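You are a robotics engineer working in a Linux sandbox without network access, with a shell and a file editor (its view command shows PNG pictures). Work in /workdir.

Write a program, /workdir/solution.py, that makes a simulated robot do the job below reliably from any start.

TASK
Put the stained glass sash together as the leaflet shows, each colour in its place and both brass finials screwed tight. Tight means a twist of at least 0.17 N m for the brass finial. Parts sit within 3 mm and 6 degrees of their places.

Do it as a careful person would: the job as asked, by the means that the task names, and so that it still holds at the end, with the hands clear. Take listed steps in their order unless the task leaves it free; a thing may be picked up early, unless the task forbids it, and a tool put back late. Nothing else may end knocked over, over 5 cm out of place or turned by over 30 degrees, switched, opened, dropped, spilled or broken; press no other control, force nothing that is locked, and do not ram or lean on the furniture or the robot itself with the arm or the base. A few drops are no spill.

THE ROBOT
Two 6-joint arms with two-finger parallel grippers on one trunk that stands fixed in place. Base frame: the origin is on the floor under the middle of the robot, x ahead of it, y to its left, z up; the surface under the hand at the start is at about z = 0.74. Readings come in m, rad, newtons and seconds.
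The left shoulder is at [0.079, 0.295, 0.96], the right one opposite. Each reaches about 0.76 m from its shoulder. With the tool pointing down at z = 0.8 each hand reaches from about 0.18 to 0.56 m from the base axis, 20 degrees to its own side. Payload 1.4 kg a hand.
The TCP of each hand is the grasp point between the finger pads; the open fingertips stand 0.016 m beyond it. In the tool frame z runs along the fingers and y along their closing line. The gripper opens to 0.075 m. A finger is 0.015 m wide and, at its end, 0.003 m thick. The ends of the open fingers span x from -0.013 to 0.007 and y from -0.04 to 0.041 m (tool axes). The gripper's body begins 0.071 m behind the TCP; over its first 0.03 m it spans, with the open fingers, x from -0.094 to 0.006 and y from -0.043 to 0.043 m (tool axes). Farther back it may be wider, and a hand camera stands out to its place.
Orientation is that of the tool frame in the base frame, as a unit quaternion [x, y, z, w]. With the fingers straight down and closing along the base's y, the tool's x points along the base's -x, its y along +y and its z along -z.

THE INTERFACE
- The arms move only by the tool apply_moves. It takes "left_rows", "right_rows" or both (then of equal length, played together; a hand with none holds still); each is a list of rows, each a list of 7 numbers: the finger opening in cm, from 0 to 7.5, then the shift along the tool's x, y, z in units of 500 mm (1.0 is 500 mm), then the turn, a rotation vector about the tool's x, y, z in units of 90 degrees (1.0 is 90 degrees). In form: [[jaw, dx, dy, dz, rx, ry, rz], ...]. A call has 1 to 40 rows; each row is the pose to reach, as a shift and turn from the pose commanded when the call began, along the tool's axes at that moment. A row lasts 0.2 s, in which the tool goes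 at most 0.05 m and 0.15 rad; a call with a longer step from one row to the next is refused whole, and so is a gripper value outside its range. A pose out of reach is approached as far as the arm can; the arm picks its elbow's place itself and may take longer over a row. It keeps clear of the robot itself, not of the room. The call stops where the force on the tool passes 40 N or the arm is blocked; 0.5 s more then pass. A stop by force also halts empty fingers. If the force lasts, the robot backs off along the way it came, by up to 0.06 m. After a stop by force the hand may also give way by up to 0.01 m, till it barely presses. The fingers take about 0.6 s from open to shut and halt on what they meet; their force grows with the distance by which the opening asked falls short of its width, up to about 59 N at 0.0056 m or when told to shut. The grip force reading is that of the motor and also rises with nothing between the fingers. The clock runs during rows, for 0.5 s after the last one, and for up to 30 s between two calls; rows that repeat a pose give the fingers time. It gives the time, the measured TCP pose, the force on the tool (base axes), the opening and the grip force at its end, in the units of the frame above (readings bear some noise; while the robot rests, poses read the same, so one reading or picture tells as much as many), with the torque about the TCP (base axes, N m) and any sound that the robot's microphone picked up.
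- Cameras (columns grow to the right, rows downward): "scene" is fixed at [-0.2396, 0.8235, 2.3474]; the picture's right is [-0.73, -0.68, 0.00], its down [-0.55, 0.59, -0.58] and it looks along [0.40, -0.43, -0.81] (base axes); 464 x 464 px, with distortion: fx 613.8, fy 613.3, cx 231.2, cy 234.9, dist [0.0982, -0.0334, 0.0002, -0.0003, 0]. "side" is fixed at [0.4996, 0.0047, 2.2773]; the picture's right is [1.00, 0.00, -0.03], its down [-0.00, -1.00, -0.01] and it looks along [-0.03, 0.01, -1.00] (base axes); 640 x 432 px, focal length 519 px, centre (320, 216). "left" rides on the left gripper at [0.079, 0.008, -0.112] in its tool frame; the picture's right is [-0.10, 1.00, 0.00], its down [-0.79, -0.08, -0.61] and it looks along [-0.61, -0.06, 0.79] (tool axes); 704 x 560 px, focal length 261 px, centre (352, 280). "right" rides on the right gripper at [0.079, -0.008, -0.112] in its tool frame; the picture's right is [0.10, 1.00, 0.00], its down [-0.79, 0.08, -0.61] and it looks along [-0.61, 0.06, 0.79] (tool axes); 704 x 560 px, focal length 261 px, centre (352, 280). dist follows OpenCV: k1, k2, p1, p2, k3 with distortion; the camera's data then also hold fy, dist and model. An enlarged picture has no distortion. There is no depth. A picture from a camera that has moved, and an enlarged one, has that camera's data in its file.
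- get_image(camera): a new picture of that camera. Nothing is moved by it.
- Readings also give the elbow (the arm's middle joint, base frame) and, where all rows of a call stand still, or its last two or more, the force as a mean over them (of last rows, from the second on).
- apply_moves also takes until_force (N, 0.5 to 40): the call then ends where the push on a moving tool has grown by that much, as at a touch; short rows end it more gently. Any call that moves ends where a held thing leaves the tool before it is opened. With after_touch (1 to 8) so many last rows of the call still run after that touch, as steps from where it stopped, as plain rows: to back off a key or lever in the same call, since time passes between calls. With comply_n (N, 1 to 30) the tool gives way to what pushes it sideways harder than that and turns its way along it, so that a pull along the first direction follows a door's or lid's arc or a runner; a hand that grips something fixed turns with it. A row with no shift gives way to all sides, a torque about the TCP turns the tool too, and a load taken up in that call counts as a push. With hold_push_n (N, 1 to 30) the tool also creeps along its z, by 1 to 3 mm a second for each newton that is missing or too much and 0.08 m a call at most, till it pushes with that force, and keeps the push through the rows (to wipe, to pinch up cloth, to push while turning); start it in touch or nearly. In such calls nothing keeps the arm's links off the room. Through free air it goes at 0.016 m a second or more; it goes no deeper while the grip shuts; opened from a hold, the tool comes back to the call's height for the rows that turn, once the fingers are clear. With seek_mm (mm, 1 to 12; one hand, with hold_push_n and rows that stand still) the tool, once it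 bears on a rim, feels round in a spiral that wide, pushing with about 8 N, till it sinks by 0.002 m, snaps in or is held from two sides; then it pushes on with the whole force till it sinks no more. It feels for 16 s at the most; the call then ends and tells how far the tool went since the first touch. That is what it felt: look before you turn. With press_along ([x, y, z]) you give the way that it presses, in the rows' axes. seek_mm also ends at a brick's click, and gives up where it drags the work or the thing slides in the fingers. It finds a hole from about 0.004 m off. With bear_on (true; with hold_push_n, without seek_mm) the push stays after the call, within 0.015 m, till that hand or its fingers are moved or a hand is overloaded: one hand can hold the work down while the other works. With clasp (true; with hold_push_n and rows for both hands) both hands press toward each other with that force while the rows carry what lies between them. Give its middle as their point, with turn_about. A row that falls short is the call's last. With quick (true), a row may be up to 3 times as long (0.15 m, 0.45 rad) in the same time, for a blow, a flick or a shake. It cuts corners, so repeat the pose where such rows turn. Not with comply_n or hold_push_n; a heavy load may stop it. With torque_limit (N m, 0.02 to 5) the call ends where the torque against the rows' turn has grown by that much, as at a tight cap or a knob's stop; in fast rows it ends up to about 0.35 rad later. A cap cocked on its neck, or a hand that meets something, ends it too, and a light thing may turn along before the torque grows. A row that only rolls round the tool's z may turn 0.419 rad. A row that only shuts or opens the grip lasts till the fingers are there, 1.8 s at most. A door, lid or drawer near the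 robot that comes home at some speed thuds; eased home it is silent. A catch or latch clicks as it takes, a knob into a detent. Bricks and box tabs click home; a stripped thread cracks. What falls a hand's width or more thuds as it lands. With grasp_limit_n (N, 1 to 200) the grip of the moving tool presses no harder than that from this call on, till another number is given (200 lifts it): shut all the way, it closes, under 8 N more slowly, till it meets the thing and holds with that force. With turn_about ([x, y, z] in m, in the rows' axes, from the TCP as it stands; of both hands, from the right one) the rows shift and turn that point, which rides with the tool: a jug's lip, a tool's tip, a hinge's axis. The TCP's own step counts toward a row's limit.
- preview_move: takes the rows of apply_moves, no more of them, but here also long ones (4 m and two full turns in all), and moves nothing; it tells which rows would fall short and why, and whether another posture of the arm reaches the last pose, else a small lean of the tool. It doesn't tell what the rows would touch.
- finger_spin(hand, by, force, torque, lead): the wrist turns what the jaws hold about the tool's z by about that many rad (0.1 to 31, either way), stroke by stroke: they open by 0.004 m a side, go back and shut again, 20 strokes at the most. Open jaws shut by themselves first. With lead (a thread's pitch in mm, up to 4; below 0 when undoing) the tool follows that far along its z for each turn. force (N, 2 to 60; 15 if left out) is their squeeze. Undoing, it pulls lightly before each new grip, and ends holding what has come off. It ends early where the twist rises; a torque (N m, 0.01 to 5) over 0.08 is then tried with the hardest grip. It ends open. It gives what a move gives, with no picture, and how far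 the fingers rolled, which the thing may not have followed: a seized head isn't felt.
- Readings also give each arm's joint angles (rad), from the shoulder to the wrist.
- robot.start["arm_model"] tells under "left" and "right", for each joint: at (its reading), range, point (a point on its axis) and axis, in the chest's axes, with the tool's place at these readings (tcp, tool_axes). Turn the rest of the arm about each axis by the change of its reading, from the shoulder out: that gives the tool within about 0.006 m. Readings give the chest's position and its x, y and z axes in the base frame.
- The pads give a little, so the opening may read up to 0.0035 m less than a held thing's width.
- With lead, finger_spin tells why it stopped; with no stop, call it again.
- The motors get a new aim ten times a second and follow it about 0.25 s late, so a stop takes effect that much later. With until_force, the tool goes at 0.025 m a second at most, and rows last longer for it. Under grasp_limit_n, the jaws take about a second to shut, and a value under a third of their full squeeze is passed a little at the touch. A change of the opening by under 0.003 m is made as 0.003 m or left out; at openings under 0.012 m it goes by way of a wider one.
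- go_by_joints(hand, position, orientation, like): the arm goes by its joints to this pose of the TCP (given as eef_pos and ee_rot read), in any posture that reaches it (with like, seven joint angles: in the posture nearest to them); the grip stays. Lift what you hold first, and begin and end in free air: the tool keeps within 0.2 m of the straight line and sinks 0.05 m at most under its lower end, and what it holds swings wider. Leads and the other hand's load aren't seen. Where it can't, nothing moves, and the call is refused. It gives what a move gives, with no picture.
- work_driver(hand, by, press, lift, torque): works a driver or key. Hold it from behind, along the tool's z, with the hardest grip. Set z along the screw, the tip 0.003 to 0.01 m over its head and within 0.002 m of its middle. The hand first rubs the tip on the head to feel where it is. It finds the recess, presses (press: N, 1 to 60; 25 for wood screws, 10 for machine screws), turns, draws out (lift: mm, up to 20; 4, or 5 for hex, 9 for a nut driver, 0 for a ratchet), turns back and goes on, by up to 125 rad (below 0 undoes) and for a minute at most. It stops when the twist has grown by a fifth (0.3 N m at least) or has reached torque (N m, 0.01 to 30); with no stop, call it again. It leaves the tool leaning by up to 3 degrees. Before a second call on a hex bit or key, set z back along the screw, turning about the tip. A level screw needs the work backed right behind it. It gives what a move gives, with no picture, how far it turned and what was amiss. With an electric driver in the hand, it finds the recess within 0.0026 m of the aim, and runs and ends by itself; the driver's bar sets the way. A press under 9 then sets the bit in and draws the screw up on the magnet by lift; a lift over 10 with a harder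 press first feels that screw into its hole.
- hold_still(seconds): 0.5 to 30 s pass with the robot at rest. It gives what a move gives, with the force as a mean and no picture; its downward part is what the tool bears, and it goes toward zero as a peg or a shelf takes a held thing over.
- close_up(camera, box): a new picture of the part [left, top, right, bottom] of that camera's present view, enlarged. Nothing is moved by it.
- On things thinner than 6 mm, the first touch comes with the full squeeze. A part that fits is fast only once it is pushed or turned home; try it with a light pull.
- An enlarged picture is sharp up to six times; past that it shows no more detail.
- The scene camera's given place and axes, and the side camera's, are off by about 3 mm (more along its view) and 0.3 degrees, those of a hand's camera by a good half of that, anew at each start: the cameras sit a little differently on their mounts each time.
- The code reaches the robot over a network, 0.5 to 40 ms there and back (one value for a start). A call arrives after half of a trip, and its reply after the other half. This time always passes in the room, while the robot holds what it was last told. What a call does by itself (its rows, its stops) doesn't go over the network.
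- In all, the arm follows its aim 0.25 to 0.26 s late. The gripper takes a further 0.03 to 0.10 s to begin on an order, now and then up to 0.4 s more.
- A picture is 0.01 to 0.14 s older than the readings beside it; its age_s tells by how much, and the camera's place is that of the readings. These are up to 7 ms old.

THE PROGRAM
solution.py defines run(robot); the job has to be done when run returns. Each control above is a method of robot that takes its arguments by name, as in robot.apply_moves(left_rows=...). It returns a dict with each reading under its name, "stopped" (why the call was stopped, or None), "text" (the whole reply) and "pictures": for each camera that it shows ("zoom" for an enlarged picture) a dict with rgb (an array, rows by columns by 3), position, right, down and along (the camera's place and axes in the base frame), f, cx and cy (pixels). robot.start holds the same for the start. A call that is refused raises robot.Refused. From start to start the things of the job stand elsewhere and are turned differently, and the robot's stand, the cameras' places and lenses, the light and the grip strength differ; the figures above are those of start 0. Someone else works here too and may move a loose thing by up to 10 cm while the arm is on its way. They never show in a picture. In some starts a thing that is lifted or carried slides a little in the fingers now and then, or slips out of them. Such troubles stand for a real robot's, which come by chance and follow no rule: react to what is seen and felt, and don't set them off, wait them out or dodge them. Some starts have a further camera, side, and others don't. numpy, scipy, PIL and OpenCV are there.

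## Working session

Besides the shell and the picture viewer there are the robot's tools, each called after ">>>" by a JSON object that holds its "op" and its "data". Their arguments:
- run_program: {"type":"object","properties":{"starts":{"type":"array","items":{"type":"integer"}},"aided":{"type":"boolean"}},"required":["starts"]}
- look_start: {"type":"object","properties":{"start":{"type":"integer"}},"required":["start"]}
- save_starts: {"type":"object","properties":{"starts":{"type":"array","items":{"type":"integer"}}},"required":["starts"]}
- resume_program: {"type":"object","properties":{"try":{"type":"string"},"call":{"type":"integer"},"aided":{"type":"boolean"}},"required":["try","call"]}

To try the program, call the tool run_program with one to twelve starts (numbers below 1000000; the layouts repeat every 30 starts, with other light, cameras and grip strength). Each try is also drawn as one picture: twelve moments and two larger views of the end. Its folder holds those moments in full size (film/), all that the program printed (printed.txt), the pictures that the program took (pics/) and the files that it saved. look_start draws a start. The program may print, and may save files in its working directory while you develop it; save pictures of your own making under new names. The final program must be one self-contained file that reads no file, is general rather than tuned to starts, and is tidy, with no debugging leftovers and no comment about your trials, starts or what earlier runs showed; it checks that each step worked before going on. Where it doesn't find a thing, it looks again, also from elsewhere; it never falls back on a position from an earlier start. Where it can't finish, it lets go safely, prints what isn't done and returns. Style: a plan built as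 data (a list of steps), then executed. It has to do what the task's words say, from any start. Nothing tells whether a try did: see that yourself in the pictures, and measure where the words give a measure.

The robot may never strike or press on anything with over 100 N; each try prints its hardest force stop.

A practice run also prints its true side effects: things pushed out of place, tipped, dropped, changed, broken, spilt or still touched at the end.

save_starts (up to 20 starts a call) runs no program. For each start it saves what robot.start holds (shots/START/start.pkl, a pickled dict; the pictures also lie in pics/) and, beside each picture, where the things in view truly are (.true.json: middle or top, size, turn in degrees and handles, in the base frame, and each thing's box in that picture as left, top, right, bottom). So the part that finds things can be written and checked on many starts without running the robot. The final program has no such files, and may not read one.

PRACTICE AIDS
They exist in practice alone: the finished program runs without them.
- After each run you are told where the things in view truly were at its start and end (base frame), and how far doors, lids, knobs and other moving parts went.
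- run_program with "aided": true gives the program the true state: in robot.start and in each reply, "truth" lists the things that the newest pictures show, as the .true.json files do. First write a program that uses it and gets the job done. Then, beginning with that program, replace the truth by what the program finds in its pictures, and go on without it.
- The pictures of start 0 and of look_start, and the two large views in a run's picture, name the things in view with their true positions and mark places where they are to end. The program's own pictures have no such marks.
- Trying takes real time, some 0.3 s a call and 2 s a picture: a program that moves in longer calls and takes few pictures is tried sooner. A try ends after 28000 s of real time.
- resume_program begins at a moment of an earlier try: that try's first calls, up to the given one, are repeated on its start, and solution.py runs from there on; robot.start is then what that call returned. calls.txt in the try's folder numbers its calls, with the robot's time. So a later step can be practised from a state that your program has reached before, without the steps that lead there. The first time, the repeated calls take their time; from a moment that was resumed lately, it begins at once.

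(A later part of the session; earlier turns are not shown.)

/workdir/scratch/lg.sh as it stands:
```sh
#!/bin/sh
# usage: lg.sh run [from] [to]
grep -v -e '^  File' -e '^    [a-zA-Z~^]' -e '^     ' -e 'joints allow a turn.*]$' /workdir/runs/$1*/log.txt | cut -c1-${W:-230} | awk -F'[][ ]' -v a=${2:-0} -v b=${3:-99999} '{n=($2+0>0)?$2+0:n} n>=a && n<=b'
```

```bash
cd /workdir; f(){ echo "== $1"; W=230 sh scratch/lg.sh 030_start$1 $2 $3 | grep -v overview | head -${4:-14}; }; f 183 70 100; f 183 320 333 8; f 183 1020 1034 8; f 190 110 150 34; f 191 585 600 8; f 194 66 95 22
```

```text
== 183
[71 156s w624]   look l finial 0.42/0.42/0.41/0.42 d[ 0.   0.1  0.2 -0.1 -0.  -0. ]
[72 158s w625]   settle 0 [ 0.69  0.02 -0.03] -> [ 0.69  0.02 -0.03] [-0.02 -0.04  0.24]
[73 159s w626]   width 23.7 force 60
[76 165s w638]   look l finial 0.53 d[ 1.  -0.1  0.3 -0.   0.4 -0. ]
[82 171s w646]   LOST l finial 0.12/0.12/0.11/0.12 d[ 0. -0.  0.  0.  0.  0.]
[82 171s w647] ### Couldn't bring the frame and the parts in reach yet: the finial isn't where it was.
[82 171s w647]     at prepare > carry > set_down > locate
[86 177s w659]   LOST lr finial 0.19/0.17/0.20/0.17 d[ 0. -0.  0.  0.  0.  0.]
[90 190s w677]   prove finial False [37. 53.] 20 14 23 20
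[91 190s w681]   prove finial False [35. 52.] 21 15 20 19
== 183
[322 571s w1264]   look rl cross bar 0.38/0.37/0.38/0.38 d[-0.  -0.3  0.6 -0.1  0.   0.2]
[322 571s w1264] TASK 8 set in the cross bar at 0 mm
[322 571s w1264] take cross bar right hand grasp [   9.   -0.   23. -178.    0.   23.]  at [ 51.  -12.1  74.7]
[325 583s w1280]   LOST r cross bar 0.00/0.00/0.00/0.00 d[ 0.  0. -0.  0.  0.  0.]
[325 583s w1281] ### Couldn't set in the cross bar at 0 mm yet: the cross bar isn't where it was.
[325 583s w1281]     at install > transfer > take > locate
[328 589s w1290]   LOST lr cross bar 0.00/0.00/0.00/0.00 d[ 0.  0. -0.  0.  0.  0.]
[332 598s w1306]   prove cross bar True [ 58. -18.] 65 23 [ 578.92 -181.62  747.  ] [-0.  0.  1.]
== 183
[1020 1667s w3204]    ! apply_moves stopped in row 4 (right hand): the torque grew by the amount asked; the commanded pose is now the measured one
[1021 1668s w3205]   twist 45 True h -0.4 off [0.1 0.4 1.4 0.9]
[1022 1670s w3207] TASK 16 put on the finial at 136 mm
[1022 1670s w3207] take finial left hand grasp [-10.   0.  12.   0. 115.   0.]  at [35.7 53.1 75.3]
[1024 1676s w3211]   LOST l finial 0.14/0.15/0.14/0.15 d[-0.  0.  0.  0.  0.  0.]
[1024 1676s w3212] ### Couldn't put on the finial at 136 mm yet: the finial isn't where it was.
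[1024 1676s w3212]     at install > transfer > take > locate
[1028 1683s w3220]   LOST lr finial 0.10/0.10/0.16/0.13 d[-0.  0.  0.  0.  0.  0.]
== 190
[110 246s w767]   look l finial 0.40/0.42/0.40/0.42 d[ 0.   1.   0.6  1.5 -0.  -0. ]
[112 249s w772]   look l finial 0.38/0.38/0.38/0.38 d[ 0.   0.5 -0.   0.5 -0.  -0. ]
[113 252s w774]   settle 0 [ 0.61 -0.05 -0.37] -> [ 0.61 -0.05 -0.37] [ 0.04 -0.18 -0.22]
[114 253s w775]   width 31.8 force 52
[122 269s w804]   LOST l finial 0.20/0.19/0.21/0.21 d[ 0. -0.  0.  0.  0.  0.]
[122 269s w804] ### Couldn't bring the frame and the parts in reach yet: the finial isn't where it was.
[122 269s w804]     at prepare > carry > set_down > locate
[126 276s w813]   look lr finial 0.33/0.32/0.39/0.33 d[-0.   4.8 -1.8  6.1 -0.  -0. ]
[126 276s w824] site (36,5,90) bad 0.01 4s fraR fraR
[126 276s w824] CARRY frame to (46,3,-254)
[127 286s w830] take frame right hand grasp [134.   0. 105.  91.  91. -52.]  at [68.4 -2.1 83.8]
[129 294s w845]   look r frame 0.68 d[ 0.1 -2.2  0.  -0.  -0.  -0.5]
[131 296s w849]   look r frame 0.72 d[-0.1 -0.  -0.   0.  -0.  -0. ]
[132 299s w850]   settle 0 [-0.44 -0.71 -2.81] -> [-0.44 -0.71 -2.81] [-0.35  0.29 -0.06]
[133 300s w851]   width 26.7 force 52
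[134 303s w855]    ! apply_moves stops so far: 1 | stopped in row 10 (right hand): the arm was blocked; the commanded pose is now the measured one
[134 303s w855] ### Couldn't bring the frame and the parts in reach yet: the right hand was stopped: stopped in row 10 (right hand): the arm was blocked; the commanded pose is now the measured one.
[134 303s w855]     at prepare > carry > glide > trace > follow > send
[135 303s w856]    ! apply_moves stops so far: 1
[136 308s w862]    ! apply_moves stops so far: 1
[137 309s w864]    ! apply_moves stops so far: 1
[138 310s w864]    ! apply_moves stops so far: 1
[139 311s w865]    ! apply_moves stops so far: 1
[140 314s w867]    ! apply_moves stops so far: 1
[141 314s w869]   look r frame 0.71 d[-0.  -0.6  0.   0.  -0.  -0.5]
[141 314s w883] site (36,5,90) bad 0.01 5s fraR fraR
[141 314s w883] CARRY frame to (45,2,-254)
[141 314s w883] take frame right hand grasp [134.   0. 140.  98.  98. -45.]  at [65.6 -3.4 83.8]
[142 320s w886]    ! go_by_joints stops so far: 1
[143 322s w888]    ! apply_moves stops so far: 1
[144 322s w889]   look r frame 0.70 d[ 0.3 -0.7  0.   0.  -0.   0.3]
[145 324s w890]    ! apply_moves stops so far: 1
[146 324s w891]   look r frame 0.72 d[-0.1  0.1  0.   0.  -0.   0.1]
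[147 325s w892]    ! apply_moves stops so far: 1
== 191
[586 997s w1881]   look rl head rail 0.70 d[-0.3  0.4 -0.  -0.   0.1 -0.1]
[586 997s w1881] TASK 14 put on the finial at -136 mm
[586 997s w1881] take finial left hand grasp [-11.   0.   8.   0.  90.   0.]  at [ 29.6 -10.6  75.2]
[589 1008s w1890]   LOST l finial 0.20/0.09/0.08/0.10 d[0. 0. 0. 0. 0. 0.]
[589 1008s w1890] ### Couldn't put on the finial at -136 mm yet: the finial isn't where it was.
[589 1008s w1890]     at install > transfer > take > locate
[595 1018s w1899]   LOST lr finial 0.07/0.06/0.06/0.06 d[0. 0. 0. 0. 0. 0.]
[598 1024s w1907]   prove finial True [29. -9.] 53 19 [296.67 -89.12 752.5 ] [-1.  0.  0.]
== 194
[69 139s w490]   look l rack 0.65 d[-0.  -0.7 -0.  -0.  -0.  -0.1]
[69 139s w490]   down at (54,30,-249)
[69 139s w490] CARRY frame to (35,-0,90)
[69 139s w490] take frame left hand grasp [134.   0. 140. 110. 110. -30.]  at [56.7  3.6 83.7]
[71 144s w498]   look l frame 0.71 d[ 0.5  0.4  0.  -0.  -0.   0.1]
[73 146s w501]   look l frame 0.69 d[-0.2  0.4  0.  -0.  -0.  -0.1]
[74 148s w502]   settle 0 [-0.56 -0.26  0.45] -> [-0.56 -0.26  0.45] [-0.28 -0.28  0.11]
[75 148s w503]   width 26.9 force 50
[76 151s w506]    ! apply_moves stopped in row 12 (left hand): the held thing left the tool; the commanded pose is now the measured one
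[76 151s w506] ### Couldn't bring the frame and the parts in reach yet: the left hand was stopped: stopped in row 12 (left hand): the held thing left the tool; the commanded pose is now the measured one.
[76 151s w506]     at prepare > carry > glide > trace > follow > send
[78 153s w507]    ! apply_moves stopped in row 1 (left hand): the held thing left the tool; the commanded pose is now the measured one
[78 153s w507] ### Couldn't bring the frame and the parts in reach yet: the left hand was stopped: stopped in row 1 (left hand): the held thing left the tool; the commanded pose is now the measured one.
[78 153s w507]     at recover > put_away > set_down > glide > trace > follow > send
[86 163s w522]   look lr frame 0.63 d[-0.3  9.8 -0.   0.  -0.  -0.6]
[86 163s w531] site (35,-0,90) bad 0 2s heaL racL fraL
[86 163s w531] CARRY head rail to (42,54,-161)
[86 163s w531] take head rail left hand grasp [  31.   -0.   22. -179.    0.   16.]  at [28.9 30.7 75. ]
[89 176s w542]   look l head rail 0.73 d[ 0.3 -0.1  0.   0.  -0.  -0. ]
[91 178s w545]   look l head rail 0.72 d[ 0.1 -0.1  0.   0.  -0.   0. ]
[94 181s w546]   settle 2 [ 1.3  -1.26  1.68] -> [-0.99  0.04 -0.87] [-0.04  0.35  0.2 ]
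[95 182s w547]   width 29.4 force 50
```

```bash
cd /workdir; sed -n '130,141p' runs/030_start190/calls.txt; sed -n '73,86p' runs/030_start194/calls.txt; ls runs/030_start194/pics | grep png | sed -n '28,42p' | tr '\n' ' '; W=230 sh scratch/lg.sh 030_start194 96 135 | grep -v "settle\|look" | head -12;  W=230 sh scratch/lg.sh 030_start190 147 175 | grep -v "settle\|look\|so far" | head -12; cat runs/02[356]_*/log.txt | grep -c "take frame"; grep -h "held thing left\|was blocked" runs/02[356]_*/log.txt | grep '###' | cut -c1-200 | head -20
```

```text
130 296.5 s apply_moves
131 296.6 s get_image
132 298.6 s apply_moves
133 299.6 s apply_moves
134 302.6 s apply_moves
135 303.4 s apply_moves
136 308.1 s apply_moves
137 309.1 s apply_moves
138 309.8 s apply_moves
139 310.8 s apply_moves
140 313.6 s apply_moves
141 313.6 s get_image
73 146.2 s get_image
74 147.6 s apply_moves
75 148.5 s apply_moves
76 151.2 s apply_moves
77 151.9 s apply_moves
78 153.1 s apply_moves
79 153.8 s apply_moves
80 154.8 s apply_moves
81 156.5 s apply_moves
82 157.3 s go_by_joints
83 158.9 s apply_moves
84 162.6 s apply_moves
85 162.7 s get_image
86 162.7 s get_image
041_left.png 043_right.png 046_left.png 048_right.png 051_zoom.png 053_zoom.png 060_zoom.png 067_zoom.png 070_zoom.png 072_zoom.png 085_zoom.png 088_zoom.png 090_left.png 1003_zoom.png 1004_zoom.png [103 200s w597]   down at (42,54,-161)
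[103 200s w597] CARRY rack to (53,30,-249)
[103 200s w597] take rack left hand grasp [   1.   -0.   27. -179.    0.   16.]  at [54.4 30.3 75. ]
[111 215s w618]   width 19.7 force 12
[119 223s w628]   down at (54,30,-250)
[119 223s w628] CARRY frame to (35,-0,90)
[119 223s w628] take frame left hand grasp [134.   0. 140. 110. 110. -30.]  at [55.7  3.3 83.7]
[125 233s w640]   width 26.9 force 50
[133 254s w666]   down at (34,-0,90)
[133 254s w666] TASK 2 set in the upright at -43.7 mm
[133 254s w666] take upright left hand grasp [   0.    0.  115. -176.    0.   39.]  at [36.4 41.1 82.8]
[150 328s w894]   width 26.7 force 53
[158 344s w914]   down at (45,2,-254)
[158 344s w914] CARRY frame to (36,5,90)
[158 344s w914] take frame right hand grasp [-134.    0.  140.  110.  110.  -30.]  at [44.8  2.2 83.8]
[166 354s w924]   width 26.7 force 52
[174 369s w942]   down at (36,5,89)
[174 369s w942] TASK 2 set in the upright at -43.7 mm
[174 369s w942] take upright left hand grasp [  0.   0. 115.   0. 165.   0.]  at [42.6 28.2 82.8]
34
[429 668s w1198] ### Couldn't set in the cross bar at 0 mm yet: the right hand was stopped: stopped in row 13 (right hand): the held thing left the tool; the commanded pose is now the measured one.
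[661 1002s w1723] ### Couldn't set in the head rail at 0 mm yet: the right hand was stopped: stopped in row 10 (right hand): the held thing left the tool; the commanded pose is now the measured one.
[66 141s w452] ### Couldn't bring the frame and the parts in reach yet: the left hand was stopped: stopped in row 4 (left hand): the held thing left the tool; the commanded pose is now the measured on
[76 149s w484] ### Couldn't bring the frame and the parts in reach yet: the right hand was stopped: stopped in row 5 (right hand): the held thing left the tool; the commanded pose is now the measured 
[105 202s w668] ### Couldn't bring the frame and the parts in reach yet: the right hand was stopped: stopped in row 4 (right hand): the held thing left the tool; the commanded pose is now the measured
[587 1057s w2245] ### Couldn't set in the yellow pane at -87.4 mm yet: the right hand was stopped: stopped in row 10 (right hand): the held thing left the tool; the commanded pose is now the measured 
```

```bash
cd /workdir; W=250 sh scratch/lg.sh 030_start207 700 790 | grep -v "settle" | head -24; echo ...;  W=250 sh scratch/lg.sh 030_start207 790 1130 | grep -v "settle\|overview\|enter False\|look lr finial.*frame" | head -50
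```

```text
[703 1266s w2359]   enter False (-5.4 -3.1 18.5) (-5.1 -3.0 17.5) (-3.0 -7.0 17.4) (-3.4 -5.0 16.4) (-3.3 -5.1 16.4) (-3.3 -5.2 16.3) [-1.   2.1  0.7]
[706 1267s w2367]   look lr finial 0.26/0.26/0.26/0.26/0.08/0.24 d[ 0.1  0.  -0.   0.1 -0.2  0. ]; frame 0.58/0.58/0.58/0.58/0.58/0.60 d[ 0.2  2.   0.  -0.  -0.   0.2]
[714 1284s w2409]   enter False (-3.4 -4.8 15.7) (-3.9 -3.6 15.7) (-3.1 -4.2 15.4) (-3.3 -3.7 15.4) (-2.0 -8.6 16.6) (0.2 -2.5 13.7) (-0.2 -1.3 13.5) (-0.6 -5.8 12.6) [-1.3  1.   0.9]
[717 1285s w2418]   look lr finial 0.28/0.29/0.28/0.28/0.11/0.09 d[ 0.   0.  -0.  -0.  -0.2  0. ]; frame 0.33/0.48/0.59/0.49/0.51/0.63 d[-0.   0.9  0.  -0.   0.   0.1]
[725 1299s w2450]   enter False (-0.9 -5.8 12.6) (-0.9 -4.0 12.7) (-0.8 -1.2 13.1) (-0.8 -1.1 13.1) (-0.8 -1.0 13.0) (-0.8 -0.8 12.9) P(-0.5 -1.9 12.4) P(-0.2 -3.4 11.7) [-0.3  0.9  0.6]
[728 1300s w2457]   look lr finial 0.30/0.27/0.07/0.29/0.07/0.09 d[-0.1 -0.   0.4 -0.1 -0.  -0. ]; frame 0.35/0.39/0.60/0.12/0.47/0.49 d[ 0.3  1.9 -0.  -0.  -0.   0.1]
[736 1313s w2486]   enter False (-1.0 -6.8 13.2) (-1.3 -2.8 13.8) (-1.6 -2.0 13.8) (-1.8 -1.0 14.2) (-1.8 -0.4 13.7) (-1.9 -0.8 13.4) P(-2.0 -1.7 13.5) P(-1.9 -2.8 13.2) [-0.5  0.7  0.5]
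[739 1314s w2493]   look lr finial 0.30/0.30/0.20/0.29/0.11/0.13 d[-0.  -0.   0.1 -0.1 -0.1 -0. ]; frame 0.43/0.45/0.60/0.10/0.50/0.50 d[ 0.2  0.9  0.  -0.  -0.   0.1]
[749 1332s w2535]   enter False (-1.6 -1.5 13.8) (-2.0 0.7 14.0) (-2.2 0.3 13.8) (-2.6 -1.3 13.6) (-1.4 -4.3 14.1) (-0.8 -5.3 13.1) (-1.1 -1.2 13.7) (-1.3 0.3 14.3) P(-1.4 0.1 14.2) P(-1.3 0.1 14.0) [-0.6  1.2  0.1]
[752 1333s w2540]   look lr finial 0.31 d[-0.  -0.  -0.   0.   0.2  0. ]; frame 0.49 d[-0.1  0.6  0.  -0.  -0.   0.2]
[760 1343s w2563]   enter False (-2.3 -6.0 14.4) (-1.9 -0.7 13.9) (-2.0 -2.4 14.0) (-0.9 -3.8 13.2) (-1.8 -2.1 13.3) (-1.2 -3.1 12.9) P(-1.5 -4.0 13.2) P(-1.5 -4.2 13.1) [-0.4  1.2  0.5]
[763 1344s w2571]   look lr finial 0.29/0.30/0.29/0.30/0.07/0.10 d[ 0.1 -0.   0.  -0.1 -0.3 -0. ]; frame 0.39/0.39/0.56/0.45/0.47/0.47 d[ 0.1  2.   0.  -0.  -0.   0.1]
[771 1355s w2599]   enter False (-0.8 -0.0 14.1) (-0.7 -0.6 13.7) (-1.0 -4.3 13.6) (-0.1 -2.7 13.3) (0.1 -2.4 13.4) (-0.3 -2.7 13.4) P(-0.2 -3.0 13.6) P(-0.2 -3.4 13.4) [-0.3  1.   0.4]
[774 1356s w2605]   look lr finial 0.31/0.29/0.20/0.29/0.08/0.12 d[ 0.1  0.  -0.4  0.1  0.1 -0. ]; frame 0.38/0.46/0.60/0.47/0.49/0.51 d[ 0.1  1.1  0.  -0.  -0.   0.1]
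[782 1368s w2634]   enter False (-1.2 -0.7 13.6) (-1.2 -0.8 13.3) (-1.3 -0.5 13.4) (-1.5 -0.6 13.4) (-1.9 0.2 13.0) (-2.0 0.5 13.1) P(-2.1 1.0 13.6) P(-2.1 0.6 13.0) [0.8 0.9 0.3]
[785 1369s w2642]   look lr finial 0.21/0.10/0.10/0.13/0.10/0.09 d[-0.1 -0.   0.3 -0.   0.1 -0.1]; frame 0.37/0.48/0.25/0.13/0.48/0.49 d[ 0.2  2.1 -0.  -0.  -0.   0.2]
[785 1369s w2642] ### Couldn't put on the finial at 136 mm yet: the finial doesn't go in.
[785 1369s w2642]     at install > transfer > insert
...
[795 1390s w2686]   look l finial 0.46/0.46/0.47/0.46 d[ 0.  -1.2  1.6  2.3 -0.  -0. ]
[795 1390s w2686] take finial left hand grasp [ -10.   -0.   11. -160.    0.  -83.]  at [55.7 39.7 75.2]
[797 1391s w2689]   look l finial 0.42/0.42/0.42/0.42 d[ 0.  -0.2 -0.2  0.7 -0.   0. ]
[799 1393s w2692]   look l finial 0.44/0.44/0.46/0.44 d[ 0.  -1.1 -0.3  0.4 -0.   0. ]
[803 1398s w2696]   width 23.6 force 54
[868 1514s w3030]   LOST lr finial 0.29/0.28/0.15/0.28/0.09/0.09 d[0. 0. 0. 0. 0. 0.]; frame 0.00/0.19/0.35/0.10/0.17/0.17 d[0. 0. 0. 0. 0. 0.]
[868 1514s w3030] ### Couldn't put on the finial at 136 mm yet: the frame isn't where it was.
[868 1514s w3030]     at install > transfer > insert > locate
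[878 1536s w3065]   look l finial 0.44/0.43/0.46/0.43 d[ 0.  -0.5  1.   0.9 -0.   0. ]
[882 1543s w3074]   look lr frame 0.66 d[-0.8  4.4  0.   0.   0.  -0.1]
[882 1543s w3074] take finial left hand grasp [  -9.   -0.   12. -163.    0.  -76.]  at [55.6 40.1 75.3]
[885 1552s w3081]   look l finial 0.47/0.47/0.47/0.47 d[ 0.  -0.1 -0.3 -0.  -0.   0. ]
[887 1554s w3083]   look l finial 0.51 d[ 0.  -0.1  0.  -0.1 -0.  -0. ]
[890 1558s w3086]   width 23.6 force 54
[993 1703s w3473] ### Couldn't put on the finial at 136 mm yet: the finial doesn't go in.
[993 1703s w3473]     at install > transfer > insert
[1003 1725s w3517]   LOST l finial 0.02/0.03/0.03/0.08 d[0. 0. 0. 0. 0. 0.]
[1003 1725s w3517] ### Couldn't put on the finial at 136 mm yet: the finial isn't where it was.
[1003 1725s w3517]     at recover > put_away > set_down > locate
[1007 1733s w3530]   LOST lr finial 0.04/0.18/0.02/0.19 d[0. 0. 0. 0. 0. 0.]
[1010 1738s w3536]   prove finial True [55. 42.] 59 15 [552.9 424.3 752.5] [-1.  0.  0.]
[1010 1738s w3537] site (32,1,-268) bad 0 0s finL
[1010 1738s w3537] CARRY finial to (42,17,-89)
[1011 1745s w3541] take finial left hand grasp [-11.   0.   7.   0.  80.   0.]  at [55.3 42.4 75.2]
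[1013 1749s w3545]   look l finial 0.55 d[ 0.  -0.5 -0.  -0.3 -0.  -0. ]
[1015 1751s w3547]   look l finial 0.54 d[ 0.  -0.1 -0.1  0.2 -0.  -0. ]
[1021 1756s w3551]   width 23.5 force 54
[1024 1764s w3562]   look l finial 0.48 d[-0.7 -0.1  0.  -0.2  0.2  0. ]
[1030 1769s w3569]   look l finial 0.47/0.47/0.47/0.47 d[ 0.  -0.4  0.1 -0.1  0.  -0. ]
[1030 1769s w3569]   down at (42,17,-89)
[1030 1769s w3569] take finial left hand grasp [ -9.   0.  12.   0. 120.   0.]  at [42.1 15.3 75.2]
[1032 1772s w3573]   look l finial 0.44/0.45/0.49 d[ 0.   0.7 -0.9 -0.1  0.  -0. ]
[1034 1775s w3575]   look l finial 0.48 d[ 0.   0.6 -0.1  0.   0.   0. ]
[1039 1779s w3578]   width 23.6 force 54
[1066 1823s w3674]   enter True (1.1 1.2 6.5) (0.2 1.6 6.8) (-0.4 0.0 8.1) (-0.5 -0.2 10.3) (2.4 -1.1 6.0) (-1.4 0.1 3.1) (-0.6 0.2 -0.5) [-0.1  0.2 -0.3]
[1066 1823s w3674]   lower True  [-0.1  0.2 -0.3]
[1071 1827s w3682]   look lr finial 0.44 d[-0.1  0.1 -0.3  0.   0.  -0. ]
[1071 1827s w3682] TASK 17 tighten the finial at 136 mm
[1083 1857s w3719]   twist 25 False h 5.6 off [   1.9    1.6    0.5 -160.3]
[1091 1874s w3753]   twist 25 False h 5.2 off [   1.8    1.5    1.9 -160.4]
[1098 1890s w3782]   twist 25 False h 4.7 off [   0.8    2.4    1.8 -160.7]
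[1105 1906s w3814]   twist 25 False h 4.2 off [   0.9    1.5   -0.7 -160.2]
[1114 1926s w3844]   twist 25 False h 3.7 off [   1.     1.6   -0.8 -160.3]
[1124 1948s w3882]   twist 25 False h 3.2 off [  10.1    5.3    3.2 -160.1]
[1127 1952s w3894]   LOST lr finial 0.01/0.01/0.01/0.02 d[0. 0. 0. 0. 0. 0.]; frame 0.02/0.01/0.01/0.04 d[-0.  0.  0.  0.  0.  0.]
[1127 1952s w3894] ### Couldn't tighten the finial at 136 mm yet: the finial isn't where it was.
[1127 1952s w3894]     at tighten > screw > locate
```

```bash
cd /workdir; ls; wc -l src/*.py
```

```text
__pycache__
bak_src_0345
bak_src_0630
dev
pics
runs
scratch
shots
solution.py
src
start0
   156 src/a_geometry.py
   172 src/b_shapes.py
   243 src/c_model.py
   222 src/d_arm.py
   189 src/e_scene.py
   162 src/f_search.py
    77 src/g_grasps.py
   138 src/h_hands.py
   451 src/i_plan.py
   118 src/j_survey.py
   266 src/k_work.py
   185 src/l_main.py
  2379 total
```

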